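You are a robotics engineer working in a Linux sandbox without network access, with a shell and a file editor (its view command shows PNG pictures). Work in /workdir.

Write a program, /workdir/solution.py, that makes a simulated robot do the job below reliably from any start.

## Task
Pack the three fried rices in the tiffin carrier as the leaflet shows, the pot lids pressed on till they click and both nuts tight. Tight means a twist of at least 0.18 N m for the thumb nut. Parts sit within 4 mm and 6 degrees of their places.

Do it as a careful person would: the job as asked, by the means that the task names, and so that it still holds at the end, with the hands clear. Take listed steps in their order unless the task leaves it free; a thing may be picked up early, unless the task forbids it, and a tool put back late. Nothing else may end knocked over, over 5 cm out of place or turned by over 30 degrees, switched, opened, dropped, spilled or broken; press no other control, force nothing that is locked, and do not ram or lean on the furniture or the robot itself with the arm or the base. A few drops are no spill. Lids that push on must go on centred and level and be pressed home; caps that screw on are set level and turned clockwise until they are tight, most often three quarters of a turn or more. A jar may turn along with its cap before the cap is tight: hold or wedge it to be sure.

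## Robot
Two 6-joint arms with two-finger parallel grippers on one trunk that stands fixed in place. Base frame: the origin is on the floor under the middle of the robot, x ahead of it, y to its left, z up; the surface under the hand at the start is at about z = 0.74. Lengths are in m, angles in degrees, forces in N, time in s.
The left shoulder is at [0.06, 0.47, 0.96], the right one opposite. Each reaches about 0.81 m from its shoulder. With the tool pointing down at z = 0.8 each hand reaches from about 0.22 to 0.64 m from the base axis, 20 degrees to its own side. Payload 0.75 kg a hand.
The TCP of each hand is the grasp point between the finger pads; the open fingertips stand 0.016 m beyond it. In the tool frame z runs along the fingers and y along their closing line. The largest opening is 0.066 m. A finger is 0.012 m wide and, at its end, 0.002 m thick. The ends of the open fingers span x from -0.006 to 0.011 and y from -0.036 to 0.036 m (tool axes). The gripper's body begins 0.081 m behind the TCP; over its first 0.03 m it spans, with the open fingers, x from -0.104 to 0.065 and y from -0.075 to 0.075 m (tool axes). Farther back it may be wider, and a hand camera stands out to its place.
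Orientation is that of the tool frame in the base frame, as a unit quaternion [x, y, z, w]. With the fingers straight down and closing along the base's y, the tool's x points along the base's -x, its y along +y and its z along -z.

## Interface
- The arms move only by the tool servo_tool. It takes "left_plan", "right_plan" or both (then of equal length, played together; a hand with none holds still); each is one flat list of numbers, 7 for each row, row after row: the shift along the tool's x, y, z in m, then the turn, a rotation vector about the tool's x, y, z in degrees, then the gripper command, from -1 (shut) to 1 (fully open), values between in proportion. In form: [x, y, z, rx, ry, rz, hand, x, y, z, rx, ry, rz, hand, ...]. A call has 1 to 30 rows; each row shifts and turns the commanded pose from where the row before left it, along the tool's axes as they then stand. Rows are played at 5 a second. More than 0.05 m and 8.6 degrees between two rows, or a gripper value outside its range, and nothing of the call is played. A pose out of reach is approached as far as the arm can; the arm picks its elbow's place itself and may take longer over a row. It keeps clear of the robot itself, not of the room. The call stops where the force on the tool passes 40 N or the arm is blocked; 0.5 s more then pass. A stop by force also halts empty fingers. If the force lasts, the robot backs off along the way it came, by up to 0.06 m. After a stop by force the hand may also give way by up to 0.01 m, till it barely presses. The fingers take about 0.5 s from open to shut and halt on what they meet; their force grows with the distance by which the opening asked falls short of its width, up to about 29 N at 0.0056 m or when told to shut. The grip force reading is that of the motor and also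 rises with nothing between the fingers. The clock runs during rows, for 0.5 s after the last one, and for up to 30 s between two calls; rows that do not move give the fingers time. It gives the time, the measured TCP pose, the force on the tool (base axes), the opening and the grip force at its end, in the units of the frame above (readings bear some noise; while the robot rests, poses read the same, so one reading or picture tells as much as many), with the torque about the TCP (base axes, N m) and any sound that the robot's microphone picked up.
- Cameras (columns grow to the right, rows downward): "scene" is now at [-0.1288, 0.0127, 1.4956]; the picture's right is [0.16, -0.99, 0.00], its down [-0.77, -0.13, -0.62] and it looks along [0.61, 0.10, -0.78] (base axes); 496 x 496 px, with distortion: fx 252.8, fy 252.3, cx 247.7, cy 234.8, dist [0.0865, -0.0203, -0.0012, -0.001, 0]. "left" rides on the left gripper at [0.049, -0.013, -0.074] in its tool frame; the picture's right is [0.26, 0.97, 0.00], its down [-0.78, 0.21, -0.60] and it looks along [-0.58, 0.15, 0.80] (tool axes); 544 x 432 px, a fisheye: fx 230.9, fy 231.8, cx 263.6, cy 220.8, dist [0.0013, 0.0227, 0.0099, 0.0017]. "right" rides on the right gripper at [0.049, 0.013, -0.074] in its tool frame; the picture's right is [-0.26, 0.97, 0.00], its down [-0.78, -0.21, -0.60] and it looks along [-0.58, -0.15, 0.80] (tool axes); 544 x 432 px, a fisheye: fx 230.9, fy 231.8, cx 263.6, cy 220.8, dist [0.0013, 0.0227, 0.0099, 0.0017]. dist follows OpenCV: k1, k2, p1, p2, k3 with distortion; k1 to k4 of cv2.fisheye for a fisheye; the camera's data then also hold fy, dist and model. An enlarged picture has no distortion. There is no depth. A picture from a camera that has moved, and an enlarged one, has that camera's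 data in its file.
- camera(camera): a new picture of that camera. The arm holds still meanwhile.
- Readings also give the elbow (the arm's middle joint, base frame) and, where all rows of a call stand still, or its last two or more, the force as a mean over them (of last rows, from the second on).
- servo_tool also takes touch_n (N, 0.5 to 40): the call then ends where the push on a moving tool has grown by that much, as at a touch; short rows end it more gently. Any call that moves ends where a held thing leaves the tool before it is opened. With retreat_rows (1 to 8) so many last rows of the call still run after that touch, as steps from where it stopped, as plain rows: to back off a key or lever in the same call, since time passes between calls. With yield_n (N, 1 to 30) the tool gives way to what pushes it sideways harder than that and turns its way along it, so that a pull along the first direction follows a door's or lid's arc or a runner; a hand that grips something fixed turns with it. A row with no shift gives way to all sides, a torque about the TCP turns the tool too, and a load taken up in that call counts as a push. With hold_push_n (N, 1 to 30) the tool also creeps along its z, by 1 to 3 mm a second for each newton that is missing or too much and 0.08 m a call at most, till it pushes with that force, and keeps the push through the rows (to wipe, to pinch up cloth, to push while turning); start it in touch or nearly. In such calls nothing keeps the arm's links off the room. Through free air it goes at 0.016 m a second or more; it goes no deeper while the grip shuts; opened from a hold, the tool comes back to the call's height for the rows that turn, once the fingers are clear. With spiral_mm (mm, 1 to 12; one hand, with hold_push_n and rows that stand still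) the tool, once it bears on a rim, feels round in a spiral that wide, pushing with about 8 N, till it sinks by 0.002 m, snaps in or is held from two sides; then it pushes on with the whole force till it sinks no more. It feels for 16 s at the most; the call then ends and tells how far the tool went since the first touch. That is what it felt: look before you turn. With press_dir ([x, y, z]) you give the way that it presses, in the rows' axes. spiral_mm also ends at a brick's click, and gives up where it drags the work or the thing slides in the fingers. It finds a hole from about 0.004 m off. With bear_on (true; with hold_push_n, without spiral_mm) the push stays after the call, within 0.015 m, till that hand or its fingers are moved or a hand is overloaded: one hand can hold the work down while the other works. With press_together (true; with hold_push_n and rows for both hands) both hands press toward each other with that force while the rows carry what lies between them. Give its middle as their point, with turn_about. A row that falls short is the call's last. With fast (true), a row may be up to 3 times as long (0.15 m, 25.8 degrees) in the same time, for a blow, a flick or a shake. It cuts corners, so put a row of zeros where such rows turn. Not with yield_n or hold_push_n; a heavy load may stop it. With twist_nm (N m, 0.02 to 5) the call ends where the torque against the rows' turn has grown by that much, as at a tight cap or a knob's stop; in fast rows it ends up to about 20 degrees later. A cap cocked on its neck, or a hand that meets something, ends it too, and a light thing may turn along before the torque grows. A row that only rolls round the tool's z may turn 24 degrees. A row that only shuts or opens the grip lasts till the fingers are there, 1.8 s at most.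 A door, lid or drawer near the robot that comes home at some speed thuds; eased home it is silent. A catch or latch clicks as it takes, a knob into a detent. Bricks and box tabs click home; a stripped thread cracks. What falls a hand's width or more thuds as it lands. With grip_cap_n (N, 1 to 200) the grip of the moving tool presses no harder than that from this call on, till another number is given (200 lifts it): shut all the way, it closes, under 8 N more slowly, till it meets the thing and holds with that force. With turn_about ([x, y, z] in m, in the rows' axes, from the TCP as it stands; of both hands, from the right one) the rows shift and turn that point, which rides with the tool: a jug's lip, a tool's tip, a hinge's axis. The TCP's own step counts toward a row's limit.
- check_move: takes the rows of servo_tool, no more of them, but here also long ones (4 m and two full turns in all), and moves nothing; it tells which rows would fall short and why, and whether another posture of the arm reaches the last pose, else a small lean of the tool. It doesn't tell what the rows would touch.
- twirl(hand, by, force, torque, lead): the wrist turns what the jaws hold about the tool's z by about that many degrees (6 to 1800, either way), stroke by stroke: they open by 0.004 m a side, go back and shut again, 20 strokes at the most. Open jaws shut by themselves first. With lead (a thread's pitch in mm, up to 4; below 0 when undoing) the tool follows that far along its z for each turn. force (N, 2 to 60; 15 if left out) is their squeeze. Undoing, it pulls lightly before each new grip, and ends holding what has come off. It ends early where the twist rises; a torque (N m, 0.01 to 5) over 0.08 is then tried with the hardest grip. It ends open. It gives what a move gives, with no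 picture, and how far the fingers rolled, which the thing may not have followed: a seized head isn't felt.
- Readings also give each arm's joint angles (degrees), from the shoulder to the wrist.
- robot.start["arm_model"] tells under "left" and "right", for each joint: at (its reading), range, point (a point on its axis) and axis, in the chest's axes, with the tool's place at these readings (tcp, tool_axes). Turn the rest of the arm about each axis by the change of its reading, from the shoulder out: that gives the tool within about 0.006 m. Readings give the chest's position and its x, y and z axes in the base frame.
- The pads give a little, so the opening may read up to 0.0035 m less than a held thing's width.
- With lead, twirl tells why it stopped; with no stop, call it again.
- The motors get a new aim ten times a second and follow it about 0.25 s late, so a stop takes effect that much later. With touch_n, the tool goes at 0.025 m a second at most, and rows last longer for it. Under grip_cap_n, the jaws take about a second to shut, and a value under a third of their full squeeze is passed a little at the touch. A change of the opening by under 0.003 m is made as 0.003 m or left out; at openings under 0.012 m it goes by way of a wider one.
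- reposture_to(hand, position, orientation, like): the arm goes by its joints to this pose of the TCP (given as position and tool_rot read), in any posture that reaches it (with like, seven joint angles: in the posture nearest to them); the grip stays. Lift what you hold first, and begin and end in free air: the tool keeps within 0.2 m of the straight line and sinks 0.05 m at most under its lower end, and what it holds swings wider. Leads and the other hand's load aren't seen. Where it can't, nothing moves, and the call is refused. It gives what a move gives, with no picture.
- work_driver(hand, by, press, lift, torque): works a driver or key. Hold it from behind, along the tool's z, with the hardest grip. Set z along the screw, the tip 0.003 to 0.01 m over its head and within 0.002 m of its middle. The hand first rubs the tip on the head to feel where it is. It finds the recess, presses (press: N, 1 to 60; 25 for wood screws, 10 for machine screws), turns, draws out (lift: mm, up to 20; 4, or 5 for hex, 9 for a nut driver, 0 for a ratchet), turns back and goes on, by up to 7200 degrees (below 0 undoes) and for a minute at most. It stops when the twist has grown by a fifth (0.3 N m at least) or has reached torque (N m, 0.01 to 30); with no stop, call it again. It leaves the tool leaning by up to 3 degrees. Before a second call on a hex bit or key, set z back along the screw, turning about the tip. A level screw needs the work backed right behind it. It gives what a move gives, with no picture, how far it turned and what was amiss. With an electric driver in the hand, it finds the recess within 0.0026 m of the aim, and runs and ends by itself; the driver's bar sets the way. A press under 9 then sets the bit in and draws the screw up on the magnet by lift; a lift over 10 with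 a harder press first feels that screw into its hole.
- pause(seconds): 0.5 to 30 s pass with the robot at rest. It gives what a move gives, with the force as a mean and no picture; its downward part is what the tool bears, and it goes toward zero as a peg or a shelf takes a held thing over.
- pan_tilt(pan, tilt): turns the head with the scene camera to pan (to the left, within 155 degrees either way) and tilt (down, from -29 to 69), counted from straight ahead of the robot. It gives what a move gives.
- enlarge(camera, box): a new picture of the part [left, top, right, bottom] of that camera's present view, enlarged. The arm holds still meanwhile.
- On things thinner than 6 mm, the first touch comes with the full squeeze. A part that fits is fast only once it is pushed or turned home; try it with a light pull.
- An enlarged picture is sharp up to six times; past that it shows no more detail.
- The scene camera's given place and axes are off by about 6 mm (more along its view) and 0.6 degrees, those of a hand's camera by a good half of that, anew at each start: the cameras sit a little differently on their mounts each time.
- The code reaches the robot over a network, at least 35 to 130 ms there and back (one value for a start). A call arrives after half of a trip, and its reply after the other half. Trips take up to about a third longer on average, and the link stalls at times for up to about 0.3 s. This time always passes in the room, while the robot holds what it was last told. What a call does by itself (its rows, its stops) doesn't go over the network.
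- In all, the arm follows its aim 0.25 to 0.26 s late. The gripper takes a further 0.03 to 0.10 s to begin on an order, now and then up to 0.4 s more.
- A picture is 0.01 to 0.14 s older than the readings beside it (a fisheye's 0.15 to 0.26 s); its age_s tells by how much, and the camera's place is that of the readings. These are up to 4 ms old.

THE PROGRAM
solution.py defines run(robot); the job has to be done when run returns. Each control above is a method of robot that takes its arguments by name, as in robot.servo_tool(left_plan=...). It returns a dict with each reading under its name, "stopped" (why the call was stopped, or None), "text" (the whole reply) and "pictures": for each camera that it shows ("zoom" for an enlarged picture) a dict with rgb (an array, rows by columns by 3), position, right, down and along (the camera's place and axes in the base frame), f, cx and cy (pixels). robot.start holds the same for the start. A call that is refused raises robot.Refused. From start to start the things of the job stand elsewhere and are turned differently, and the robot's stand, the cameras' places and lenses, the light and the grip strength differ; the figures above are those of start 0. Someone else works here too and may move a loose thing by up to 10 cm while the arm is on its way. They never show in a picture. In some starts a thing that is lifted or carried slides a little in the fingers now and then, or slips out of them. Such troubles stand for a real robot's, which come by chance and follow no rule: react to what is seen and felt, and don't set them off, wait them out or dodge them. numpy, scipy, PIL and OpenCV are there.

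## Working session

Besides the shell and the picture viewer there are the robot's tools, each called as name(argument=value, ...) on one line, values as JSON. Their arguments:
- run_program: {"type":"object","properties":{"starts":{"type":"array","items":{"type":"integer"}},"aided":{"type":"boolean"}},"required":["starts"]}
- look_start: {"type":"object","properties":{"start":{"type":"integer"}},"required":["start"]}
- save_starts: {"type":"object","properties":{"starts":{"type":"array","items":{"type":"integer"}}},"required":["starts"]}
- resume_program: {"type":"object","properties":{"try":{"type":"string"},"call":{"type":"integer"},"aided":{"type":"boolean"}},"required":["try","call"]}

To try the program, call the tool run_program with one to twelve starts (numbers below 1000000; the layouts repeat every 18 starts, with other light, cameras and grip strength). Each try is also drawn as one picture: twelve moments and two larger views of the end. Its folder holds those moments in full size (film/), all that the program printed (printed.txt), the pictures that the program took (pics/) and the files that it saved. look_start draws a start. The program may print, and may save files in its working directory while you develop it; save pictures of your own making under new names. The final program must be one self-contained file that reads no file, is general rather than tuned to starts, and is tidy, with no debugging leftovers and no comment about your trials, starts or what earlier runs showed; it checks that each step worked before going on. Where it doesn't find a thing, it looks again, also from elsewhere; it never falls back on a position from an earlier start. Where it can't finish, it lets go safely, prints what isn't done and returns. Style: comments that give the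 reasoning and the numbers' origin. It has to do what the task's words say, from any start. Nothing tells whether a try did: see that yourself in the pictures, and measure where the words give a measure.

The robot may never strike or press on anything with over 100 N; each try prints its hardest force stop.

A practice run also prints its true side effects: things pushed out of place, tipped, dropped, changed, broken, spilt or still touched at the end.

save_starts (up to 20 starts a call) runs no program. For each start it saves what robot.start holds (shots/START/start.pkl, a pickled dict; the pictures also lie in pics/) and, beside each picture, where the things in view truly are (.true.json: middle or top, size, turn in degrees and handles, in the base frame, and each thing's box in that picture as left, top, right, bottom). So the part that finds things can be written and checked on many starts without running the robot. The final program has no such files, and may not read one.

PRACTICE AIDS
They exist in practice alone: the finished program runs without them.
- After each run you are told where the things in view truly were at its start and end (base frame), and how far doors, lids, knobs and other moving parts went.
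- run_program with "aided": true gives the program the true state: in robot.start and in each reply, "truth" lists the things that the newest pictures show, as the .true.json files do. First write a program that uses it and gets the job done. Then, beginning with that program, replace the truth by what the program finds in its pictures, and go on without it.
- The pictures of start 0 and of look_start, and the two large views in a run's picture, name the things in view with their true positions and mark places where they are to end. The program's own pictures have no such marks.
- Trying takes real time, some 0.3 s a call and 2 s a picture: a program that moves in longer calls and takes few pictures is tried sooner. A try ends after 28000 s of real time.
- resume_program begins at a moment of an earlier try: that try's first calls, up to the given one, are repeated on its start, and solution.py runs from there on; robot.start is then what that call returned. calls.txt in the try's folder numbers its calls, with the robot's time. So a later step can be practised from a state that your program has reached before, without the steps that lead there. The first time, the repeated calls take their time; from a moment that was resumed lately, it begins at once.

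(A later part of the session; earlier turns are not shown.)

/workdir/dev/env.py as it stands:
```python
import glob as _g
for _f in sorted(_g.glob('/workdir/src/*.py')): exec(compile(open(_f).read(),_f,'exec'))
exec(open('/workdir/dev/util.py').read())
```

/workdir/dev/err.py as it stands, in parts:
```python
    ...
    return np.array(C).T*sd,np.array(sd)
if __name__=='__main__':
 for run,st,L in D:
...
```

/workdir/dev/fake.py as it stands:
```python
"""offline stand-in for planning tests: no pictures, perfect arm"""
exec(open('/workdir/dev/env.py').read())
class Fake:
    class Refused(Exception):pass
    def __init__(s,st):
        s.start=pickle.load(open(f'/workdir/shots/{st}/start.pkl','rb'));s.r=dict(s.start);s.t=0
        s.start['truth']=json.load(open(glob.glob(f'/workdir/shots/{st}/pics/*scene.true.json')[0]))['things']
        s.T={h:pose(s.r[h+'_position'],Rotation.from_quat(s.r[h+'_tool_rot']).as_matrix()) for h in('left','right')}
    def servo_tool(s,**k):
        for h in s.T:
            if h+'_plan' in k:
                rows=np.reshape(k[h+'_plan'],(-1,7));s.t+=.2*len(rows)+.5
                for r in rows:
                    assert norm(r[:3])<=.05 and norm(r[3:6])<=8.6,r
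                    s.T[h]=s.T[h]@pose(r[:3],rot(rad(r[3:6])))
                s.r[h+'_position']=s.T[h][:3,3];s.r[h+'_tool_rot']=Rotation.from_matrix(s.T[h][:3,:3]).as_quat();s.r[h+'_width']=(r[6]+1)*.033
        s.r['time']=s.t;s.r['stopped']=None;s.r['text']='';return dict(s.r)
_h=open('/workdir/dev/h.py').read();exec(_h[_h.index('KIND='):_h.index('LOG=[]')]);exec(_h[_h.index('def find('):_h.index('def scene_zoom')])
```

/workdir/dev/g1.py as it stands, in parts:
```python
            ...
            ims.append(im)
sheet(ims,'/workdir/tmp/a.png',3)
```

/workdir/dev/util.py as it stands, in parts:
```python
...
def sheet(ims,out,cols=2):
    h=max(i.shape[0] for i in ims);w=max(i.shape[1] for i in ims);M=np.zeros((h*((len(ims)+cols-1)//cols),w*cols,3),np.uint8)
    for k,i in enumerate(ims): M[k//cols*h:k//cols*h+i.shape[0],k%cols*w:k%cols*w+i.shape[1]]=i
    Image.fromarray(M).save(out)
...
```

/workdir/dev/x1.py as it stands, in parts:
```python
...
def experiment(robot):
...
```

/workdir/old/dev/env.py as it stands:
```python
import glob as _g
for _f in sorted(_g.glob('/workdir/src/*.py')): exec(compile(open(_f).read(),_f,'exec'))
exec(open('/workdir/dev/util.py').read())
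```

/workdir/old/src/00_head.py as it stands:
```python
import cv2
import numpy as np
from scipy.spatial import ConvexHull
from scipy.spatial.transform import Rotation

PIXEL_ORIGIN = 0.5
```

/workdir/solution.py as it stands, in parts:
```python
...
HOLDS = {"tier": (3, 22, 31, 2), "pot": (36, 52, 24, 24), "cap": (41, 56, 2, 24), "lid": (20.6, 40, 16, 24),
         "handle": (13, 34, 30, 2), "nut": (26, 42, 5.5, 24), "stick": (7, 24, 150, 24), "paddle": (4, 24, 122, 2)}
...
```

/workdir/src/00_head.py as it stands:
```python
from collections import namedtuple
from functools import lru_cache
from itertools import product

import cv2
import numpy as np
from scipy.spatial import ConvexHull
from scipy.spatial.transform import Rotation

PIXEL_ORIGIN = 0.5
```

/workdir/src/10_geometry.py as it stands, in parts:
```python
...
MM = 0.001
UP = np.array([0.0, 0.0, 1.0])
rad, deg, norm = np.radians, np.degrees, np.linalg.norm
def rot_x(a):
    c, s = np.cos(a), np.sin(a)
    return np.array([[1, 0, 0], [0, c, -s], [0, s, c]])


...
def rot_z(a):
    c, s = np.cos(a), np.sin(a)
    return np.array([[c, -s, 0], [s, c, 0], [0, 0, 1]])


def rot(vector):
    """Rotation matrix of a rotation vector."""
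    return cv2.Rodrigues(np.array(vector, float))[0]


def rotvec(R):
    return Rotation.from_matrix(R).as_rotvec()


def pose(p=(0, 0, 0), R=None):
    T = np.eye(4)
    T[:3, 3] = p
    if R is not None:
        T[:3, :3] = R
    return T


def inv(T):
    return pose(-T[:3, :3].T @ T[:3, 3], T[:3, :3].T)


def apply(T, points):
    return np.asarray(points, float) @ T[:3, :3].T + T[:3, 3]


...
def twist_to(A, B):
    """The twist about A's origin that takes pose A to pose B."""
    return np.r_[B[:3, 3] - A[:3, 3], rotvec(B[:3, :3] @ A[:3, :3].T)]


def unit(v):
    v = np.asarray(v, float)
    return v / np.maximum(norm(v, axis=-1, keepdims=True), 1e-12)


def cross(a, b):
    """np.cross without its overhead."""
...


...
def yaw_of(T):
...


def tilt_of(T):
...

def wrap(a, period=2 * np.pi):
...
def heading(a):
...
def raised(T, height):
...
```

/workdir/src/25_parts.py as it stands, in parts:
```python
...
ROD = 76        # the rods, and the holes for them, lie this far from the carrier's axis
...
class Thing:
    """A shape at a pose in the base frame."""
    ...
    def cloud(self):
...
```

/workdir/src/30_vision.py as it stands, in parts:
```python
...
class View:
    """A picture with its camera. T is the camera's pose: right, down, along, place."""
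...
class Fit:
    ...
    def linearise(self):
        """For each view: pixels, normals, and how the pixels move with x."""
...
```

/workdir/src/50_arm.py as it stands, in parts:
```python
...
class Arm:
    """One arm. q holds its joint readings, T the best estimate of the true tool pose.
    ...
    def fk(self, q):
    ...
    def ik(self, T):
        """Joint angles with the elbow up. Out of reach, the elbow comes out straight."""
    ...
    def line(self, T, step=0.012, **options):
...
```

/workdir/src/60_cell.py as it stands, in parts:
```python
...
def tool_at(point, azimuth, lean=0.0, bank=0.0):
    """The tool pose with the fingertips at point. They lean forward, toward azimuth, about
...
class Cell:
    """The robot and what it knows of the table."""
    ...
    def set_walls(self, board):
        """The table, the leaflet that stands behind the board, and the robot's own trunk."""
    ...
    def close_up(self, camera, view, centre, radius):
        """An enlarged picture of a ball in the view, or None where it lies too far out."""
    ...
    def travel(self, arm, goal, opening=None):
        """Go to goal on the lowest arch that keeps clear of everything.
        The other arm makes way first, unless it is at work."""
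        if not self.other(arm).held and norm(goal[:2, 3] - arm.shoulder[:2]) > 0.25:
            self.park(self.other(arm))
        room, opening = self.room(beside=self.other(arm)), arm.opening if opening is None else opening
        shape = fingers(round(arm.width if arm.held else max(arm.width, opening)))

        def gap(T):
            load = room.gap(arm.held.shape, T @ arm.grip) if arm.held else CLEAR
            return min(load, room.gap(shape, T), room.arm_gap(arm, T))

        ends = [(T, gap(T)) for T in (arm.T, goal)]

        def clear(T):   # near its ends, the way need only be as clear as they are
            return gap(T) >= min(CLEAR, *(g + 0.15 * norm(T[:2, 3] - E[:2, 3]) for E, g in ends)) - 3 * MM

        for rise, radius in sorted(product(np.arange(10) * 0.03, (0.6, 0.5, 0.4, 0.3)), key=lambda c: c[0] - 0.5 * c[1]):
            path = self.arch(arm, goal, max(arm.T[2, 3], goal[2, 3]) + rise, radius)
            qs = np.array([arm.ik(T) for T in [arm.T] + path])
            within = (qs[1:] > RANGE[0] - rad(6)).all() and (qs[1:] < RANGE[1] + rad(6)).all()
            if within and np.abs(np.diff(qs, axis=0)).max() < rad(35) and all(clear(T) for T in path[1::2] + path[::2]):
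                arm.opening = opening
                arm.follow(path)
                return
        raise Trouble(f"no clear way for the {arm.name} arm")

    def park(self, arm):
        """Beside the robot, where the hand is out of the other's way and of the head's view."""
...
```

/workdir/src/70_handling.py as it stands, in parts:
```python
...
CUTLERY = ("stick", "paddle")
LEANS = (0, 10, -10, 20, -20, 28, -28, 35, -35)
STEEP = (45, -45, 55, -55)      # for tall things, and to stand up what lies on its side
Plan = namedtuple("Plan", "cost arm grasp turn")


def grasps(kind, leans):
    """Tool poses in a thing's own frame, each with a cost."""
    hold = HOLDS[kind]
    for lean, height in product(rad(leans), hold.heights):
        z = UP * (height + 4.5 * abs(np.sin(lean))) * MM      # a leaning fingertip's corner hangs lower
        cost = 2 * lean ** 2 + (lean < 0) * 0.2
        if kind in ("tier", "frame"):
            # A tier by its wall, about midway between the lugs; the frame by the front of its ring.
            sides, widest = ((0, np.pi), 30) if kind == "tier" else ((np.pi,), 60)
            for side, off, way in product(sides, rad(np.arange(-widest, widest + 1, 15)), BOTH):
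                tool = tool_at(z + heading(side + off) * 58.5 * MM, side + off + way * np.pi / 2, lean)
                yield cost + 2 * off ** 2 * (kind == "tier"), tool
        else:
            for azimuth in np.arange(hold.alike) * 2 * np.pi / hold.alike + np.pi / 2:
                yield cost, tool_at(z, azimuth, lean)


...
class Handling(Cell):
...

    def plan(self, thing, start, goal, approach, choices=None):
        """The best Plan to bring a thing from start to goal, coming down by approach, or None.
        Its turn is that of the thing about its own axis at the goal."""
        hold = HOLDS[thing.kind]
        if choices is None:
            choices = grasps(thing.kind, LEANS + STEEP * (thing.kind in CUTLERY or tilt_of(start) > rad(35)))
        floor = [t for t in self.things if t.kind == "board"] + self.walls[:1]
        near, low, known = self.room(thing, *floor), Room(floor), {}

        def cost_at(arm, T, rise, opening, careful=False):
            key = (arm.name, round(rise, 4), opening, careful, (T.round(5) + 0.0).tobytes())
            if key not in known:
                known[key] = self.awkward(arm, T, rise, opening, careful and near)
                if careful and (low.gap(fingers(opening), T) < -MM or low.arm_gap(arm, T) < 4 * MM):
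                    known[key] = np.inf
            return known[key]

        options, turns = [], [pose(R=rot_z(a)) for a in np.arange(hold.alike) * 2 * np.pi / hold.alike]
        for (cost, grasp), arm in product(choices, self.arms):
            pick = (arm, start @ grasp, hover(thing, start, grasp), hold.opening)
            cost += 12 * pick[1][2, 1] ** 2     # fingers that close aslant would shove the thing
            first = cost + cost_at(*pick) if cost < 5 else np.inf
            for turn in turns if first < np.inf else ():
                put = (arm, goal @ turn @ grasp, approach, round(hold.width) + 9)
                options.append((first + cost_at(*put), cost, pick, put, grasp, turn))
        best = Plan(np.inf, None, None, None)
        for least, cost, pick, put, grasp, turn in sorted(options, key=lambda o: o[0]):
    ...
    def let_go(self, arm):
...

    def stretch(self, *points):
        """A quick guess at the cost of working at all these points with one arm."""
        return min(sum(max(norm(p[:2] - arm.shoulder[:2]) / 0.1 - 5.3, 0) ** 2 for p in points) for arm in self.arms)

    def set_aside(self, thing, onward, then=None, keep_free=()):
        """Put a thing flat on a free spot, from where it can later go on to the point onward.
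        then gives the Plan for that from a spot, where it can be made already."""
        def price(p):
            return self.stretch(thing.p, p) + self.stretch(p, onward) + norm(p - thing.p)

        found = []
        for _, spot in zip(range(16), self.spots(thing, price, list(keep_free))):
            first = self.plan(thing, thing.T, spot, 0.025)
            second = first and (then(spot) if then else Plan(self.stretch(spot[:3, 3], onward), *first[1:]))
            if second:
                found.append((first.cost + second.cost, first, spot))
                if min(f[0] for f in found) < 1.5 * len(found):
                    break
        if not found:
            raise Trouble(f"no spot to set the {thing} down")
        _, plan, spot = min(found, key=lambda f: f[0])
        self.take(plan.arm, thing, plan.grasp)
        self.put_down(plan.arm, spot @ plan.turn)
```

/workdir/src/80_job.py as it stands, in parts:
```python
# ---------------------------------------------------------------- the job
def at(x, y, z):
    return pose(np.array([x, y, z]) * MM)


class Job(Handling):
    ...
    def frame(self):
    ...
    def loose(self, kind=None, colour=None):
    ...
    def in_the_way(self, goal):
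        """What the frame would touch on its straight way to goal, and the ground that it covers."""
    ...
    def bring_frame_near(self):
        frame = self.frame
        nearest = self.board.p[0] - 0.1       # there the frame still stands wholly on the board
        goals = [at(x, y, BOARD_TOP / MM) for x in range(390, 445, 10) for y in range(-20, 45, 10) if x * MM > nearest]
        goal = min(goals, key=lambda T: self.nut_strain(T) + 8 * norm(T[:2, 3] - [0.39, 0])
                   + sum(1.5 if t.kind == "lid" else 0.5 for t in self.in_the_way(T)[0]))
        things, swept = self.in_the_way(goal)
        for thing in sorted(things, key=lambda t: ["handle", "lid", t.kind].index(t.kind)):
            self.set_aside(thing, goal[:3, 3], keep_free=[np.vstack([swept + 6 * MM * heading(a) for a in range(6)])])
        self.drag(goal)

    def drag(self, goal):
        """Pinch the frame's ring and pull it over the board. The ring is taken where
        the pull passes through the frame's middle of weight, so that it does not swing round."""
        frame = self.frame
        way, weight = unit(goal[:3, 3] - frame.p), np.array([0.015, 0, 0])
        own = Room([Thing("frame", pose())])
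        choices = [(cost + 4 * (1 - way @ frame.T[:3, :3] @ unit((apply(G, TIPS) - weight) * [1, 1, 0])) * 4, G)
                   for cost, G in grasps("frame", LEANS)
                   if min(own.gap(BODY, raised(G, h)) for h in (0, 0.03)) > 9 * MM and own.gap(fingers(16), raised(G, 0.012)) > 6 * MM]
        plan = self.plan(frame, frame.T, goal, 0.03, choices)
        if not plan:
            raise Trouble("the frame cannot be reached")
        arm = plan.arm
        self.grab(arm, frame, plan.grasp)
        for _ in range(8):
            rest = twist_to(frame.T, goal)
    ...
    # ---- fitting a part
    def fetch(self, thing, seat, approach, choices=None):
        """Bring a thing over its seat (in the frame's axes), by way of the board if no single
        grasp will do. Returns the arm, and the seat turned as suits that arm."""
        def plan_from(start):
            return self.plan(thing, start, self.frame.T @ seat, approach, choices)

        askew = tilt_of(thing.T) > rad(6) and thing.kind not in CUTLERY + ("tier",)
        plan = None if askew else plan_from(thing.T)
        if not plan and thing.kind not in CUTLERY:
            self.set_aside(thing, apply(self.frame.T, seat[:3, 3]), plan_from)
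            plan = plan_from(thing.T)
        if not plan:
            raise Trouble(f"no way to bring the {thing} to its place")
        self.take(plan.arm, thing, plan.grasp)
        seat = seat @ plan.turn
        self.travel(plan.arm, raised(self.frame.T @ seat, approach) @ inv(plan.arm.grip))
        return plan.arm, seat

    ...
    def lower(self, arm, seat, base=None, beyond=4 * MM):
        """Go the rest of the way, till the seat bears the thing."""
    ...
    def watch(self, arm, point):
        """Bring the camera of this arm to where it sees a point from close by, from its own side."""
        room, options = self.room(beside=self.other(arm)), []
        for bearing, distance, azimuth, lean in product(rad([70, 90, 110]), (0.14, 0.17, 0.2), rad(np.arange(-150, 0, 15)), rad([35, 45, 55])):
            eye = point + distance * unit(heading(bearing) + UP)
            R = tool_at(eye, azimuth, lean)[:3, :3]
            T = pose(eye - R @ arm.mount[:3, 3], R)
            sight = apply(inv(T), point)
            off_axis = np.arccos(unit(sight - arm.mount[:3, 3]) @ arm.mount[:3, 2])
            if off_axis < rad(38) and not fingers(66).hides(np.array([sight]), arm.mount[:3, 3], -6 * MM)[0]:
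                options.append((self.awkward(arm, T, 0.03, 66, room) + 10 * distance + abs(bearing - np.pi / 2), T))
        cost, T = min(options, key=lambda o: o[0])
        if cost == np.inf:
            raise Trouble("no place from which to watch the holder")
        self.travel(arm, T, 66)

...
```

```bash
cd /workdir; cat > dev/h.py <<'E'
# ======== dev harness
import pickle,time,traceback,base64,os,sys
from PIL import Image
np.set_printoptions(precision=1,suppress=True,linewidth=170)
KIND={'tier':'tier','pot':'pot','pot lid':'cap','carrier lid':'lid','carrier handle':'handle','thumb nut':'nut','chopstick':'stick','paddle':'paddle'}
def truth_world(c,truth):
    th=[]
    for t in truth:
        k=KIND.get(t['name']) or KIND.get(t['name'].split()[-1])
        if k:
            T=pose([*t['centre'][:2],.749 if t['tilt']<3 else t['foot_top_z'][0]],rot_z(rad(t['yaw']+90) if k in('tier','handle') else 0))
            th.append(Thing(k,T,colour=t['name'].split()[0] if k in('tier','pot') else None));th[-1].tilt=t['tilt'];th[-1].level=t['tilt']<3 and k not in CUTLERY
    lid=[t for t in th if t.kind=='lid'][0].p
    B=np.array([lid[0]+.1,lid[1]+.165,.749])
    c.things=th+[Thing('board',pose(B)),Thing('frame',pose(B+[.04,0,0]))];c.carrier=[c.things[-1]];c.set_walls(c.things[-2])
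LOG=[];NPIC=[0];T0=time.time();OUT=open('log.txt','w',buffering=1);ROBOT=[None];NOW=[0]
def say(*a): print(f'[{NOW[0]:.0f}]',*a,file=OUT)
def overlay(fit,name):
    ims=[]
    for v,o,uv,n,J in fit.linearise():
        im=cv2.resize((255*(v.rgb/255.)**.75).astype(np.uint8),None,fx=1.3,fy=1.3,interpolation=cv2.INTER_CUBIC)
        for u in ((uv+.5)*1.3).astype(int):
            if 0<=u[1]<im.shape[0] and 0<=u[0]<im.shape[1]: im[u[1],u[0]]=(0,255,255)
        ims.append(im)
    if ims:
        h=max(i.shape[0] for i in ims);Image.fromarray(np.hstack([np.pad(i,((0,h-i.shape[0]),(0,0),(0,0))) for i in ims])).save(name,quality=90)
def rel(A,B):
    D=inv(A)@B;return f"{D[:3,3]*1e3} {deg(rotvec(D[:3,:3]))}"
_look=Cell.look
def look(self,arm,*targets,**k):
    T1=arm.T;g1=arm.anchor;P=[t.T for t in targets];t0=time.process_time();fit=_look(self,arm,*targets,**k);NPIC[0]+=1
    overlay(fit,f'L{NPIC[0]:03d}.jpg');e=twist_to(T1,arm.T)
    s=f"L{NPIC[0]} {arm.name[0]} sc{fit.score:.2f} d{e[:3]*1e3}{deg(e[3:])}"
    for t,p in zip(targets,P): s+=f" | {t} {fit.support.get(t,0):.2f}/{fit.seen.get(t,0)} {(t.p-p[:3,3])*1e3} y{deg(wrap(yaw_of(t.T)-yaw_of(p))):.1f} t{deg(tilt_of(t.T)):.1f}"
    if arm.held: s+=f" | held {fit.support.get(arm.held,0):.2f}/{fit.seen.get(arm.held,0)} {rel(g1,arm.grip)}{'' if g1 is arm.anchor else ' SLID'} @{apply(inv(self.carrier[0].T),arm.held.p)*1e3} t{deg(tilt_of(arm.held.T)):.1f}"
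    say(s)
    LOG.append(('look',arm.name,arm.q,arm.T,arm.held and arm.held.kind,arm.errors,arm.mount,arm.width,[(t.kind,t.colour,t.T,t is arm.held,fit.support.get(t),fit.seen.get(t)) for t in self.things],NPIC[0]))
    return fit
Cell.look=look
_follow=Arm.follow
def follow(self,path,**k):
    r=_follow(self,path,**k);e=twist_to(path[-1],self.T)
    LOG.append(('move',self.name,self.q,e,len(path),k))
    say(f"   m {self.name[0]} n{len(path)} e{e[:3]*1e3}{deg(e[3:])} F{np.array(self.reply[self.name+'_contact_force'])} w{self.width:.1f}",'' if k.get('free',1) else 'touch',r or '')
    return r
Arm.follow=follow
_read=Arm.read
def read(self,reply):
    _read(self,reply);NOW[0]=reply['time']
    if reply.get('heard'): say('   SOUND',reply['heard'])
    if reply.get('stopped'): say('   STOPPED',reply['stopped'])
Arm.read=read
def traced(cls,*names):
    def wrapf(f,n):
        def g(self,*a,**k):
            say(n.upper(),*[x.name if isinstance(x,Arm) else (x[:3,3]*1e3 if isinstance(x,np.ndarray) and x.shape==(4,4) else x) for x in a if not callable(x)])
            if n=='grab': say('   q',deg(a[0].ik(a[1].T@a[2])).round(),'lean',deg(tilt_of(-a[2])).round())
            return f(self,*a,**k)
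        return g
    for n in names: setattr(cls,n,wrapf(getattr(cls,n),n))
traced(Job,'grab','set_aside','drag','fetch','insert','lower','let_go','check_seated','put_down','watch')
def scene_zoom(c,centre,r,name):
    v=View(c.robot.camera(camera='scene')['pictures']['scene']);z=c.close_up('scene',v,np.array(centre),r)
    if z is not None: Image.fromarray((255*(z.rgb/255.)**.7).astype(np.uint8)).save(name)
def run(robot):
    try: experiment(robot)
    except Exception: say(traceback.format_exc()[-900:]);print(traceback.format_exc()[-120:])
    pickle.dump(LOG,open('log.pkl','wb'));print('real',round(time.time()-T0))
E
cat > dev/t5.py <<'E'
exec(open('/workdir/dev/fake.py').read())
np.set_printoptions(precision=0,suppress=True,linewidth=170)
class F1:
    class support:
        get=staticmethod(lambda *a:1)
Cell.look=lambda s,*a,**k:F1
Cell.find_mount=staticmethod(lambda arm,v:setattr(arm,'mount',inv(arm.fk(arm.q))@v.T))
_sf=Arm.set_fingers
_grab=Handling.grab;V='-v' in sys.argv
def grab(s,arm,t,g):
    arm.want=HOLDS[t.kind].width;OUTP.append(f"{t.kind[:5]}{arm.name[0].upper()}{deg(tilt_of(-g)):.0f}");_grab(s,arm,t,g)
Handling.grab=grab
_read=Arm.read
def read(s,r):
    _read(s,r);s.snaps+=1
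    if s.opening==0: s.width=getattr(s,'want',0)
Arm.read=read
Job.check_seated=lambda s,arm,t,seat,**k:setattr(t,'T',s.frame.T@seat)
_plan=Handling.plan
def plan(s,*a,**k):
    p=_plan(s,*a,**k);s.last=p;return p
Handling.plan=plan
_fetch=Job.fetch
def fetch(s,*a,**k):
    r=_fetch(s,*a,**k);OUTP[-1]+=f"({s.last.cost:.1f})";return r
Job.fetch=fetch
_drag=Job.drag
def drag(s,g): OUTP.append(f"S{g[:2,3]*1e3}");_drag(s,g)
Job.drag=drag
for st in [int(a) for a in sys.argv[1:] if a!='-v']:
    r=Fake(st);t0=time.time();c=Job(r);truth_world(c,r.start['truth']);OUTP=[]
    for t in c.loose():
        if t.tilt>3:
            R=rot_z(st*1.1)@rot_x(rad(t.tilt))@rot_z(-st*1.1)@t.T[:3,:3];z=t.p[2];t.T=pose(t.p,R);t.T[2,3]+=z-t.cloud[:,2].min()
    def nut(side):
        t=c.loose('nut')[0];arm,seat=c.fetch(t,at(0,side*ROD,175),.03,[(0,G) for _,G in grasps('nut',[0])]);c.lower(arm,seat);c.let_go(arm);c.carrier.append(t)
    steps=[(c.bring_frame_near,)]
    for k,col in enumerate(('red','yellow','green')): steps+=[(c.pack_tier,col,4+46*k),(c.pack_pot,col,4+46*k),(c.pack_cap,)]
    steps+=[(c.pack_lid,),(c.pack_handle,)]+[(nut,1),(nut,-1)][:len(c.loose('nut'))]+[(c.stow,'stick',30),(c.stow,'stick',8),(c.stow,'paddle',-26)]
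    for a in c.arms:c.park(a)
    for f,*a in steps:
        try:f(*a)
        except (Trouble,IndexError) as e:
            OUTP.append(f"!!{f.__name__}:{e}!!")
            if V: import traceback;traceback.print_exc()
            for arm in c.arms:
                if arm.held: arm.held.T=pose([2,2,2]);c.carrier.append(arm.held);arm.held=None
                arm.line(raised(arm.T,.05))
    print(st,f'{time.time()-t0:.0f}s t{r.t:.0f}',*OUTP,flush=True)
E
sed -i "s/_h.index('def find(')/_h.index('def scene_zoom')/" dev/fake.py; timeout 550 python dev/t5.py 3 8 -v 2>&1 | tail -40
```

```text
Traceback (most recent call last):
  File "/workdir/dev/t5.py", line 42, in <module>
    try:f(*a)
        ~^^^^
  File "/workdir/src/80_job.py", line 157, in pack_tier
    self.pack(self.loose("tier", colour)[0], z, [188 - 40 - z, 171 - 40 - z], [(0, k * ROD, 40) for k in BOTH])
    ~~~~~~~~~^^^^^^^^^^^^^^^^^^^^^^^^^^^^^^^^^^^^^^^^^^^^^^^^^^^^^^^^^^^^^^^^^^^^^^^^^^^^^^^^^^^^^^^^^^^^^^^^^^
  File "/workdir/src/80_job.py", line 148, in pack
    arm, seat = self.fetch(thing, at(0, 0, z), (approach or gates[0] + 14) * MM)
                ~~~~~~~~~~^^^^^^^^^^^^^^^^^^^^^^^^^^^^^^^^^^^^^^^^^^^^^^^^^^^^^^
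  File "/workdir/dev/t5.py", line 25, in fetch
    r=_fetch(s,*a,**k);OUTP[-1]+=f"({s.last.cost:.1f})";return r
  File "/workdir/src/80_job.py", line 79, in fetch
    plan = None if askew else plan_from(thing.T)
                              ~~~~~~~~~^^^^^^^^^
  File "/workdir/src/80_job.py", line 76, in plan_from
    return self.plan(thing, start, self.frame.T @ seat, approach, choices)
           ~~~~~~~~~^^^^^^^^^^^^^^^^^^^^^^^^^^^^^^^^^^^^^^^^^^^^^^^^^^^^^^
  File "/workdir/dev/t5.py", line 21, in plan
    p=_plan(s,*a,**k);s.last=p;return p
  File "/workdir/src/70_handling.py", line 58, in plan
    choices = grasps(thing.kind, LEANS + STEEP * (thing.kind in CUTLERY or tilt_of(start) > rad(35)))
                                         ~~~~~~^~~~~~~~~~~~~~~~~~~~~~~~~~~~~~~~~~~~~~~~~~~~~~~~~~~~~
TypeError: can't multiply sequence by non-int of type 'numpy.bool'
```

```bash
cd /workdir; sed -i 's/STEEP \* (thing.kind in CUTLERY or tilt_of(start) > rad(35))/STEEP * bool(thing.kind in CUTLERY or tilt_of(start) > rad(35))/' src/70_handling.py; (timeout 550 python dev/t5.py 3 1 2 > tmp/o1 2>&1 &  timeout 550 python dev/t5.py 8 9 0 > tmp/o2 2>&1; wait); cat tmp/o1 tmp/o2
```

```text
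3 32s t502 S[390.  20.] frameL10 tierL0(0.5) potL0(1.2) capL0(0.8) tierR10(0.4) potL0(1.1) capR10(1.9) tierL0(0.4) potL20(1.1) capL28(1.5) lidR20(0.6) handlR0 handlR20(0.7) nutR0 nutL0(0.7) stickR45(2.6) !!stow:no clear way for the left arm!! stickR35(1.4) !!stow:no clear way for the left arm!! paddlR35(1.4) !!stow:no place from which to watch the holder!!
1 29s t506 S[410.   0.] frameR28 tierL10(0.2) potL28(2.0) capL35(1.7) tierR10(0.4) potL0 potL28(1.8) capL10(1.7) tierL10(0.5) potL20(1.2) capL10(0.6) lidR20(0.6) !!pack_handle:no spot to set the handle down!! nutR20 nutL0(0.6) nutR0(0.6) stickR35(1.3) !!stow:no clear way for the left arm!! stickR35(1.0) !!stow:no clear way for the left arm!! paddlR28(1.6) !!stow:no clear way for the left arm!!
2 39s t526 potL0 capL10 S[410.  10.] frameL10 tierL10(0.4) potL28(1.9) capL0(1.6) tierR10(0.4) potL28(1.8) capL35(1.6) tierL0(0.3) potL10(1.3) capL10(0.3) lidR20(0.5) handlR20(1.3) nutR35 nutL0(2.4) !!nut:no spot to set the nut down!! stickR55(3.0) stickR35(1.5) !!stow:no clear way for the left arm!! paddlR35(1.5) !!stow:no clear way for the left arm!!
8 21s t337 !!bring_frame_near:no spot to set the handle down!! tierL10(0.6) potL28(1.9) capL28(1.5) !!pack_tier:no spot to set the yellow tier down!! potL28(1.3) capL28(1.5) tierL10(0.5) potL28(1.6) capL20(0.7) lidL20(0.6) !!pack_handle:no spot to set the handle down!! nutR45 nutL0(1.5) !!nut:no spot to set the nut down!! !!stow:no way to bring the stick to its place!! !!stow:no way to bring the stick to its place!! !!stow:no way to bring the paddle to its place!!
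9 26s t574 capL10 capL0 S[410.  30.] frameL28 tierL0(1.5) potL0(1.3) capL0(1.1) tierR10(0.7) potL0(1.4) capL10 capL28(1.3) tierL0(0.3) potL20(1.2) capL10(0.4) lidR20(0.7) handlR28(1.1) !!nut:no spot to set the nut down!! nutR45 nutR0(1.4) stickR55(3.3) stickR45(1.9) paddlR45(3.4)
0 24s t553 lidL28 capL0 capL10 S[410.  10.] frameL10 tierL10(0.6) potL10(1.7) capL0(1.6) tierR10(0.3) potL10(1.8) capL28(1.5) tierL10(0.4) potL20(1.1) capL10(0.6) lidL10(0.3) handlR28(2.1) !!nut:no spot to set the nut down!! nutR0(0.6) stickR55(3.0) stickR35(1.4) !!stow:no clear way for the left arm!! paddlR45(3.5)
```

```bash
cd /workdir; cat > dev/top.py <<'E'
exec(open('/workdir/dev/fake.py').read())
def top(c,extra=(),label=''):
    im=np.full((250,470,3),255,np.uint8);px=lambda P:np.c_[235-(P[:,1]-c.board.p[1])*520,125-(P[:,0]-c.board.p[0])*520].astype(np.int32)
    for t in c.things+list(extra):
        col={'red':(220,0,0),'yellow':(200,170,0),'green':(0,150,0)}.get(t.colour,(0,0,255) if t in extra else (0,0,0))
        cv2.polylines(im,[cv2.convexHull(px(t.cloud))],True,col,1)
        if getattr(t,'tilt',0)>3:cv2.putText(im,str(t.tilt),tuple(px(t.p[None])[0]),0,.35,(255,0,255))
    cv2.polylines(im,[cv2.convexHull(px(c.board.cloud[c.board.shape.cloud[:,2]>0]))],True,(90,90,90),1)
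    cv2.putText(im,label,(2,14),0,.5,(0,0,0));return im
if __name__=='__main__':
    Cell.find_mount=staticmethod(lambda arm,v:0);ims=[]
    for st in range(18):
        r=Fake(st);c=Job(r);tr=r.start['truth']
        for f in glob.glob(f'/workdir/shots/{st}/pics/*.true.json'):
            tr+=[t for t in json.load(open(f))['things'] if not any(t['centre']==u['centre'] for u in tr)]
        truth_world(c,tr);ims.append(top(c,[Thing('frame',at(410,10,749))],f"{st} nuts{len(c.loose('nut'))}"))
    sheet(ims,'/workdir/tmp/a.png',3)
E
python dev/top.py
```

```text
(no output)
```

View /workdir/tmp/a.png

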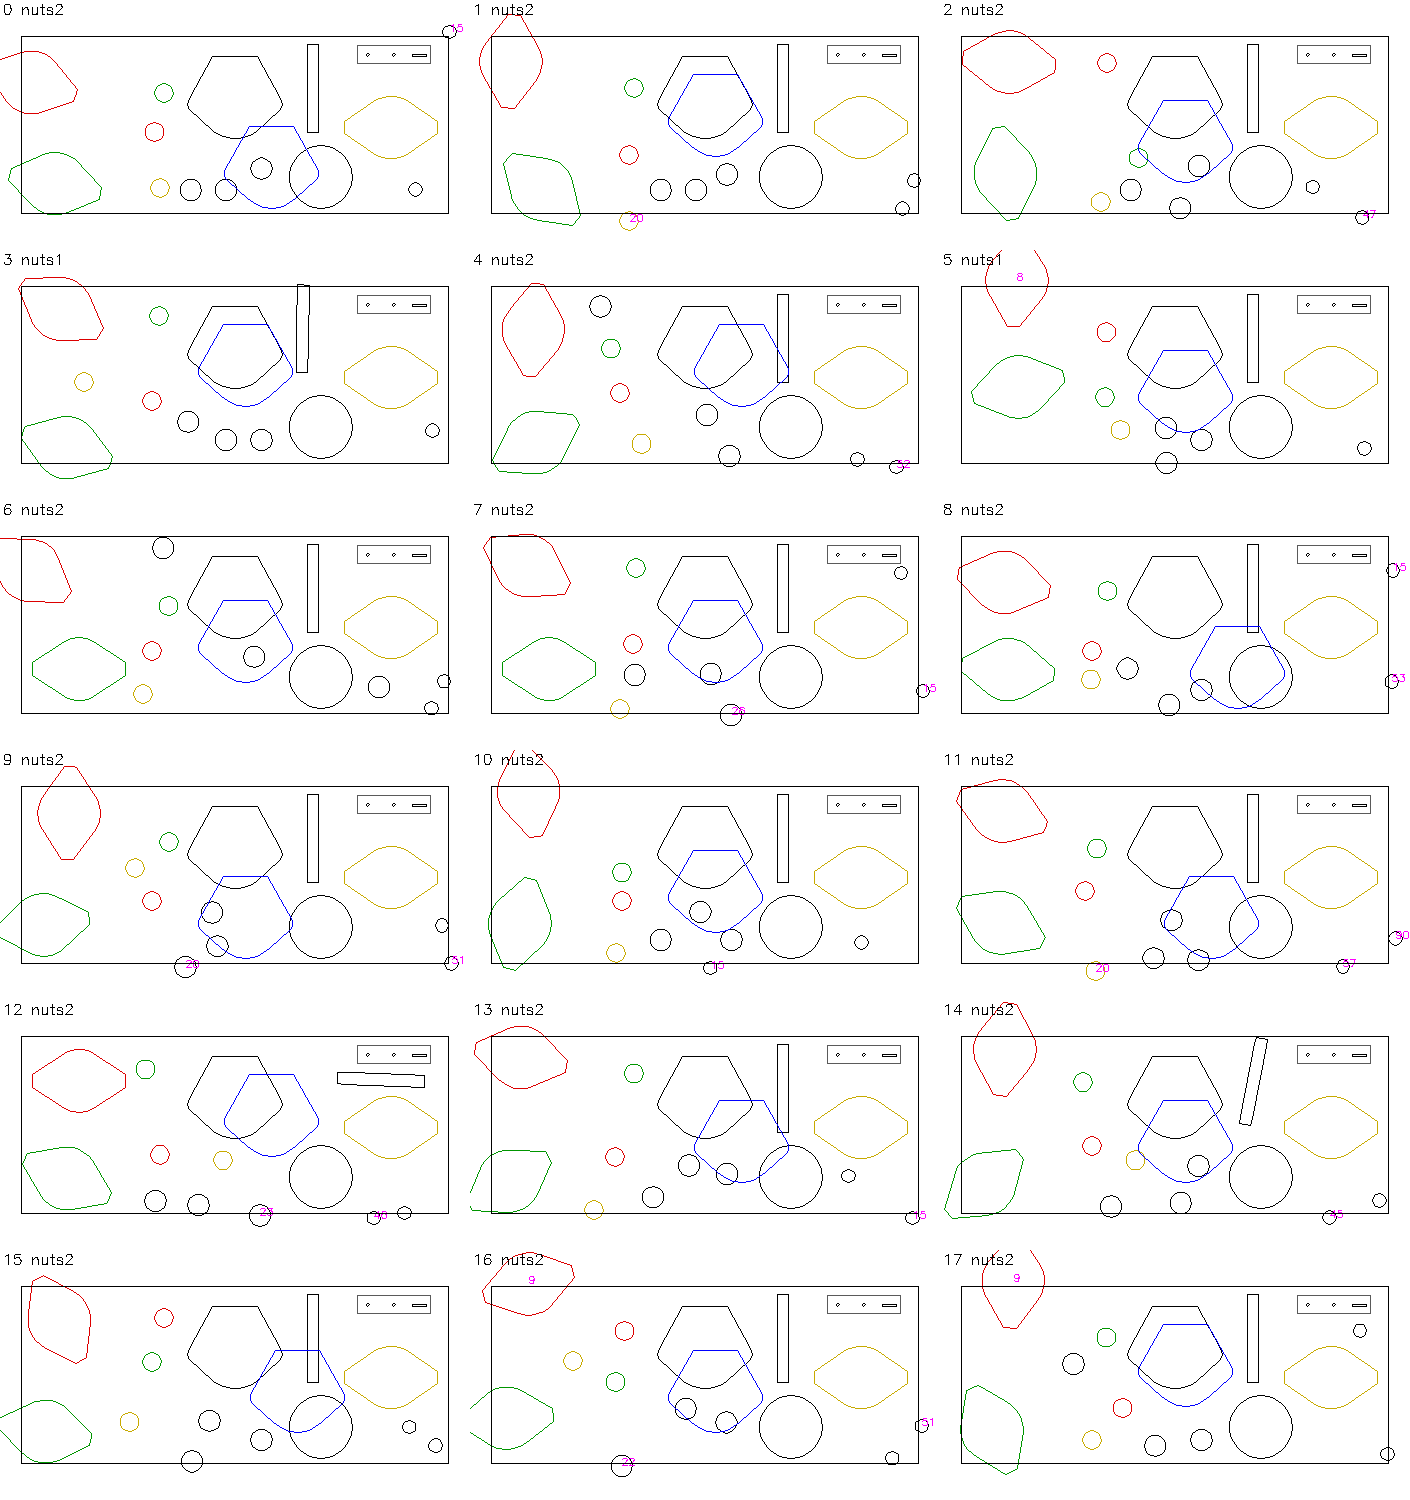

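```bash
cd /workdir; python - <<'E'
def sub(f,a,b):
    s=open(f).read();assert a in s,(f,a);open(f,'w').write(s.replace(a,b))
f='src/70_handling.py'
sub(f,'''LEANS = (0, 10, -10, 20, -20, 28, -28, 35, -35)
STEEP = (45, -45, 55, -55)      # for tall things, and to stand up what lies on its side
''','''LEANS = (0, 10, -10, 20, -20, 28, -28, 35, -35, 45, -45, 55, -55)     # leaning, a hand reaches farther
''')
sub(f,'def grasps(kind, leans):','def grasps(kind, leans=LEANS):')
sub(f,'''                yield cost, tool_at(z, azimuth, lean)
''','''                for along in (0, -22, 22) if kind == "handle" else (0,):
                    yield cost + 0.02 * abs(along), tool_at(z + [0, along * MM, 0], azimuth, lean)
''')
sub(f,'''        if choices is None:
            choices = grasps(thing.kind, LEANS + STEEP * bool(thing.kind in CUTLERY or tilt_of(start) > rad(35)))
''','')
sub(f,'approach, choices=None):','approach, choices=None, arms=None):')
sub(f,'product(choices, self.arms)','product(choices or grasps(thing.kind), arms or self.arms)')
sub(f,'''    def stretch(self, *points):
        """A quick guess at the cost of working at all these points with one arm."""
        return min(sum(max(norm(p[:2] - arm.shoulder[:2]) / 0.1 - 5.3, 0) ** 2 for p in points) for arm in self.arms)
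''','''    def stretch(self, *points, arms=None):
        """A quick guess at the cost of working at all these points with one arm."""
        return min(sum(max(norm(p[:2] - arm.shoulder[:2]) / 0.1 - 5.3, 0) ** 2 for p in points) for arm in arms or self.arms)
''')
sub(f,'''    def set_aside(self, thing, onward, then=None, keep_free=()):
        """Put a thing flat on a free spot, from where it can later go on to the point onward.
        then gives the Plan for that from a spot, where it can be made already."""
        def price(p):
            return self.stretch(thing.p, p) + self.stretch(p, onward) + norm(p - thing.p)
''','''    def set_aside(self, thing, then, arms=None, keep_free=()):
        """Put a thing flat on a free spot. From there one of arms is to take it on to the
        carrier, and then gives the Plan for that."""
        def price(p):
            return self.stretch(thing.p, p) + (4 if arms else 1) * self.stretch(p, arms=arms) + norm(p - thing.p)
''')
sub(f,'first and (then(spot) if then else Plan(self.stretch(spot[:3, 3], onward), *first[1:]))','first and then(spot)')
sub(f,'zip(range(16)','zip(range(25)')
f='src/80_job.py'
sub(f,'''        things, swept = self.in_the_way(goal)
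        for thing in sorted(things, key=lambda t: ["handle", "lid", t.kind].index(t.kind)):
            self.set_aside(thing, goal[:3, 3], keep_free=[np.vstack([swept + 6 * MM * heading(a) for a in range(6)])])
        self.drag(goal)
''','''        things, swept = self.in_the_way(goal)
        swept = np.vstack([swept + 6 * MM * heading(a) for a in range(6)])
        for thing in sorted(self.loose(), key=lambda t: ["handle", "lid", t.kind].index(t.kind)):
            later = partial(self.pick_later, goal, thing)
            if thing in things or norm(thing.p - goal[:3, 3]) < 0.2 and not later(thing.T):
                self.set_aside(thing, later, keep_free=[swept])
        self.drag(goal)

    def pick_later(self, goal, thing, start):
        """The Plan to lift a thing from start when the full carrier will stand at goal."""
        real = self.things
        self.things = [t for t in real if t is not self.frame] + [Thing("frame", goal)]
        self.things += [Thing("tier", goal @ at(0, 0, z)) for z in TIERS.values()]
        plan, self.things = self.plan(thing, start, start, 0.03), real
        return plan
''')
sub(f,'def at(x, y, z):','TIERS = {"red": 4, "yellow": 50, "green": 96}      # from the bottom up, with their heights in mm\n\n\ndef at(x, y, z):')
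sub(f,'grasps("frame", LEANS)','grasps("frame")')
sub(f,'def fetch(self, thing, seat, approach, choices=None):','def fetch(self, thing, seat, approach, choices=None, arms=None):')
sub(f,'seat, approach, choices)\n','seat, approach, choices, arms)\n')
sub(f,'self.set_aside(thing, apply(self.frame.T, seat[:3, 3]), plan_from)','self.set_aside(thing, plan_from, arms)')
sub(f,'product(rad([70, 90, 110]), (0.14, 0.17, 0.2), rad(np.arange(-150, 0, 15)), rad([35, 45, 55])):\n            eye = point + distance * unit(heading(bearing) + UP)',
 'product(rad([60, 80, 100]), (0.14, 0.18, 0.23), rad(np.arange(-150, 0, 15)), rad([35, 45, 55])):\n            eye = point + distance * unit(heading(bearing) + 0.9 * UP)')
sub('src/00_head.py','import lru_cache','import lru_cache, partial')
f='src/60_cell.py'
sub(f,'sorted(product(np.arange(10) * 0.03, (0.6, 0.5, 0.4, 0.3)), key=lambda c: c[0] - 0.5 * c[1]):',
  'sorted(product(rises, (0.6, 0.5, 0.4, 0.3)), key=lambda c: abs(c[0]) + (c[0] < 0) - 0.5 * c[1]):')
sub(f,'        for rise, radius in sorted','        rises = np.arange(-int(abs(arm.T[2, 3] - goal[2, 3]) / 0.03), 10) * 0.03\n        for rise, radius in sorted')
f='dev/h.py'
sub(f,'''    c.things=th+''','''    for t in th:
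        if t.tilt>3 and t.kind not in CUTLERY:
            d=t.p-B;out=unit([np.sign(d[0]),0,0] if abs(d[0])-.17>abs(d[1])-.41 else [0,np.sign(d[1]),0]);z=t.p[2];m=t.middle
            t.T=pose(t.p,rot(cross(UP,out)*rad(t.tilt))@t.T[:3,:3]);t.T[:2,3]+=(m-t.middle)[:2];t.T[2,3]+=z-t.cloud[:,2].min()
    c.things=th+''')
f='dev/t5.py'
s=open(f).read();a=s.index('    for t in c.loose():\n        if t.tilt');b=s.index('    def nut(');s=s[:a]+s[b:]
s=s.replace("grasps('nut',[0])])","grasps('nut',[0])],[c.arms[side<0]])");open(f,'w').write(s)
sub('dev/fake.py',"        s.T={h:","""        for f in glob.glob(f'/workdir/shots/{st}/pics/*.true.json'):
            s.start['truth']+=[t for t in json.load(open(f))['things'] if not any(t['centre']==u['centre'] for u in s.start['truth'])]
        if st%18==3: s.start['truth'].append(dict(name='thumb nut',centre=[.587,-.35,.75],tilt=50,yaw=0,foot_top_z=[.74,.76]))
        s.T={h:""")
E
(timeout 570 python dev/t5.py 0 1 2 3 4 5 6 7 > tmp/o1 2>&1 &  timeout 570 python dev/t5.py 8 9 10 11 12 13 15 > tmp/o2 2>&1; wait); cat tmp/o1 tmp/o2
```

```text
0 34s t570 lidL28 capL0 capL10 S[410.  10.] frameL10 tierL10(0.6) potL10(1.7) capL0(1.6) tierR10(0.3) potL10(1.8) capL28(1.5) tierL10(0.4) potL20(1.1) capL10(0.6) lidL10(0.3) handlR28(2.1) !!nut:no spot to set the nut down!! nutR0(0.6) stickR55(3.0) stickR35(1.4) paddlR45(3.5)
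1 34s t542 S[410.   0.] frameR28 tierL10(0.2) potL28(2.0) capL35(1.7) tierR10(0.4) potL28 potL28(1.8) capL10(1.7) tierL10(0.5) potL20(1.2) capL10(0.6) lidR20(0.6) handlR10(4.0) nutR20 nutL0(0.8) nutR0(0.8) stickR45(2.8) stickR35 !!stow:no clear way for the left arm!! paddlR35(1.7)
2 38s t618 potL0 capR0 S[410.  10.] frameL10 tierL10(0.4) potL28(1.9) capL0(1.6) tierR10(0.4) potL28(1.8) capL35(1.6) tierL0(0.3) potL10(1.3) capR20(0.9) lidR20(0.5) handlR20(1.3) nutR28 nutL0(0.5) nutR45 nutR0(0.7) stickR55(3.0) stickR35(1.5) paddlR35(1.7)
3 40s t587 S[390.  20.] frameL10 tierL0(0.5) potL0(1.2) capL0(0.8) tierR10(0.4) potL0(1.1) capR10(1.9) tierL0(0.4) potL20(1.1) capL28(1.5) lidR20(0.6) handlR20(4.3) nutR10 nutL0(1.0) nutR45 nutR0(0.8) stickR45(2.6) stickR35(1.4) paddlR35(1.6)
4 33s t628 handlR35 S[410.  10.] frameL28 tierL10(0.2) potL28(1.9) capL0(1.6) tierR10(0.4) potL28(1.8) capL0(1.7) tierL10(0.7) potL10(1.0) capL20(1.3) lidR20(0.5) handlR28(1.2) nutR10 nutL0(0.9) nutR55 nutR0(0.7) stickR55(3.1) stickR35(1.5) paddlR35(1.7)
5 48s t553 capL0 capR0 S[390.  20.] frameL10 tierL10(3.0) potL10(1.8) capL0(0.8) tierR10(0.3) potL28(1.8) capL0(0.6) tierL0(0.1) potL20(1.7) capR20(0.9) lidR20(0.5) handlR28(0.8) nutR35 nutL0(1.3) stickR45(2.6) stickR35(1.3) paddlR35 !!stow:no clear way for the left arm!!
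6 43s t538 capL10 S[390.  20.] frameL10 tierL10(0.5) potL0(1.2) capL0(0.8) tierR10(0.3) potL0(1.1) capL28(2.3) tierL0(0.3) potL10(0.9) capR20(0.9) lidR20(0.5) handlR28(0.8) nutR35 nutL0(1.3) nutR0(0.8) stickR45(2.6) stickR35(1.3) paddlR35 !!stow:no clear way for the left arm!!
7 47s t584 capL10 S[390.  20.] frameL10 tierL0(0.5) potL0(1.4) capL28(1.4) tierR10(0.3) potL0(1.1) capL10 capL28(1.3) tierL0(0.3) potL20(1.2) capL10(0.2) lidR20(0.5) handlR28(0.8) nutR35 nutL0(1.3) nutR35 nutR0(0.8) stickR45(2.6) stickR35(1.3) paddlR35 !!stow:no clear way for the left arm!!
8 32s t612 handlR45 lidR35 capL10 S[410.   0.] frameL28 tierL10(0.6) potL10(1.9) capL28(1.5) tierR10(0.5) potL28(1.8) capL28(1.4) tierL10(0.4) potL20(1.1) capL10(0.5) lidR35(2.6) handlR20(0.9) !!nut:no spot to set the nut down!! nutR20 nutR0(0.4) stickR45(2.7) stickR35(1.3) paddlR55(4.1)
9 32s t578 capL10 capL0 S[410.  30.] frameL28 tierL0(1.5) potL0(1.3) capL0(1.1) tierR10(0.7) potL0(1.4) capL10 capL28(1.4) tierL0(0.3) potL20(1.2) capL10(0.4) lidR20(0.7) handlR28(1.1) !!nut:no spot to set the nut down!! nutR20 nutR0(1.4) stickR55(3.3) stickR45(1.9) paddlR45(3.4)
10 26s t559 capL0 capR0 nutL0 S[390.  20.] frameL10 tierL0(1.2) potL0(1.3) capL35(1.7) tierR10(0.3) potL0(1.1) capL0(0.6) tierL0(0.1) potL10(0.8) capR20(0.9) lidR20(0.5) handlR28(0.8) nutL0(0.3) nutR0(0.6) stickR45(2.6) stickR35(1.3) paddlR35 !!stow:no clear way for the left arm!!
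11 32s t626 lidL28 capL10 capR10 S[410.  10.] frameL10 tierL10(0.7) potL10(1.8) capL28(1.5) tierR10(0.3) potL20 potL10(1.7) capR28(1.4) tierL10(0.3) potL10(1.1) capL10(0.3) lidL10(0.3) handlR28(2.1) !!nut:no spot to set the nut down!! nutR20 nutR0(0.6) stickR55(3.0) stickR35(1.4) paddlR45(3.5)
12 42s t568 S[410.  10.] frameL28 tierL10(0.4) potL28(1.9) capL28(1.4) tierR10(0.4) potL10(1.6) capL28 capL28(1.5) tierL10(0.5) potL10(1.0) capL10(0.8) lidR20(0.5) !!pack_handle:no spot to set the handle down!! nutR55 nutL0(0.3) nutR0(0.9) stickR35(1.6) stickR35(1.1) paddlR35(1.7)
13 38s t643 handlR35 lidL20 capL10 S[400. -10.] frameL28 tierL10(0.6) potL28(2.0) capL35(1.7) tierR10(0.2) potL28(1.8) capL28(1.4) tierL10(0.6) potL20(1.1) capL10(0.8) lidL20(0.5) handlR20(1.0) nutR28 nutL0(0.5) nutR0(0.3) stickR35(1.5) stickR35 !!stow:no clear way for the left arm!! paddlR28(1.6)
15 30s t445 handlL45 !!bring_frame_near:no spot to set the lid down!! tierL0(0.6) potL28(1.8) capL0(0.7) tierR10 tierL35(3.7) potL0(1.0) capL0(0.4) tierL0(0.3) potL10(0.9) capL0(0.6) lidL20(0.4) handlL10(0.6) nutR0 nutL0(0.6) !!nut:no spot to set the nut down!! !!stow:no way to bring the stick to its place!! !!stow:no way to bring the stick to its place!! !!stow:no way to bring the paddle to its place!!
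```

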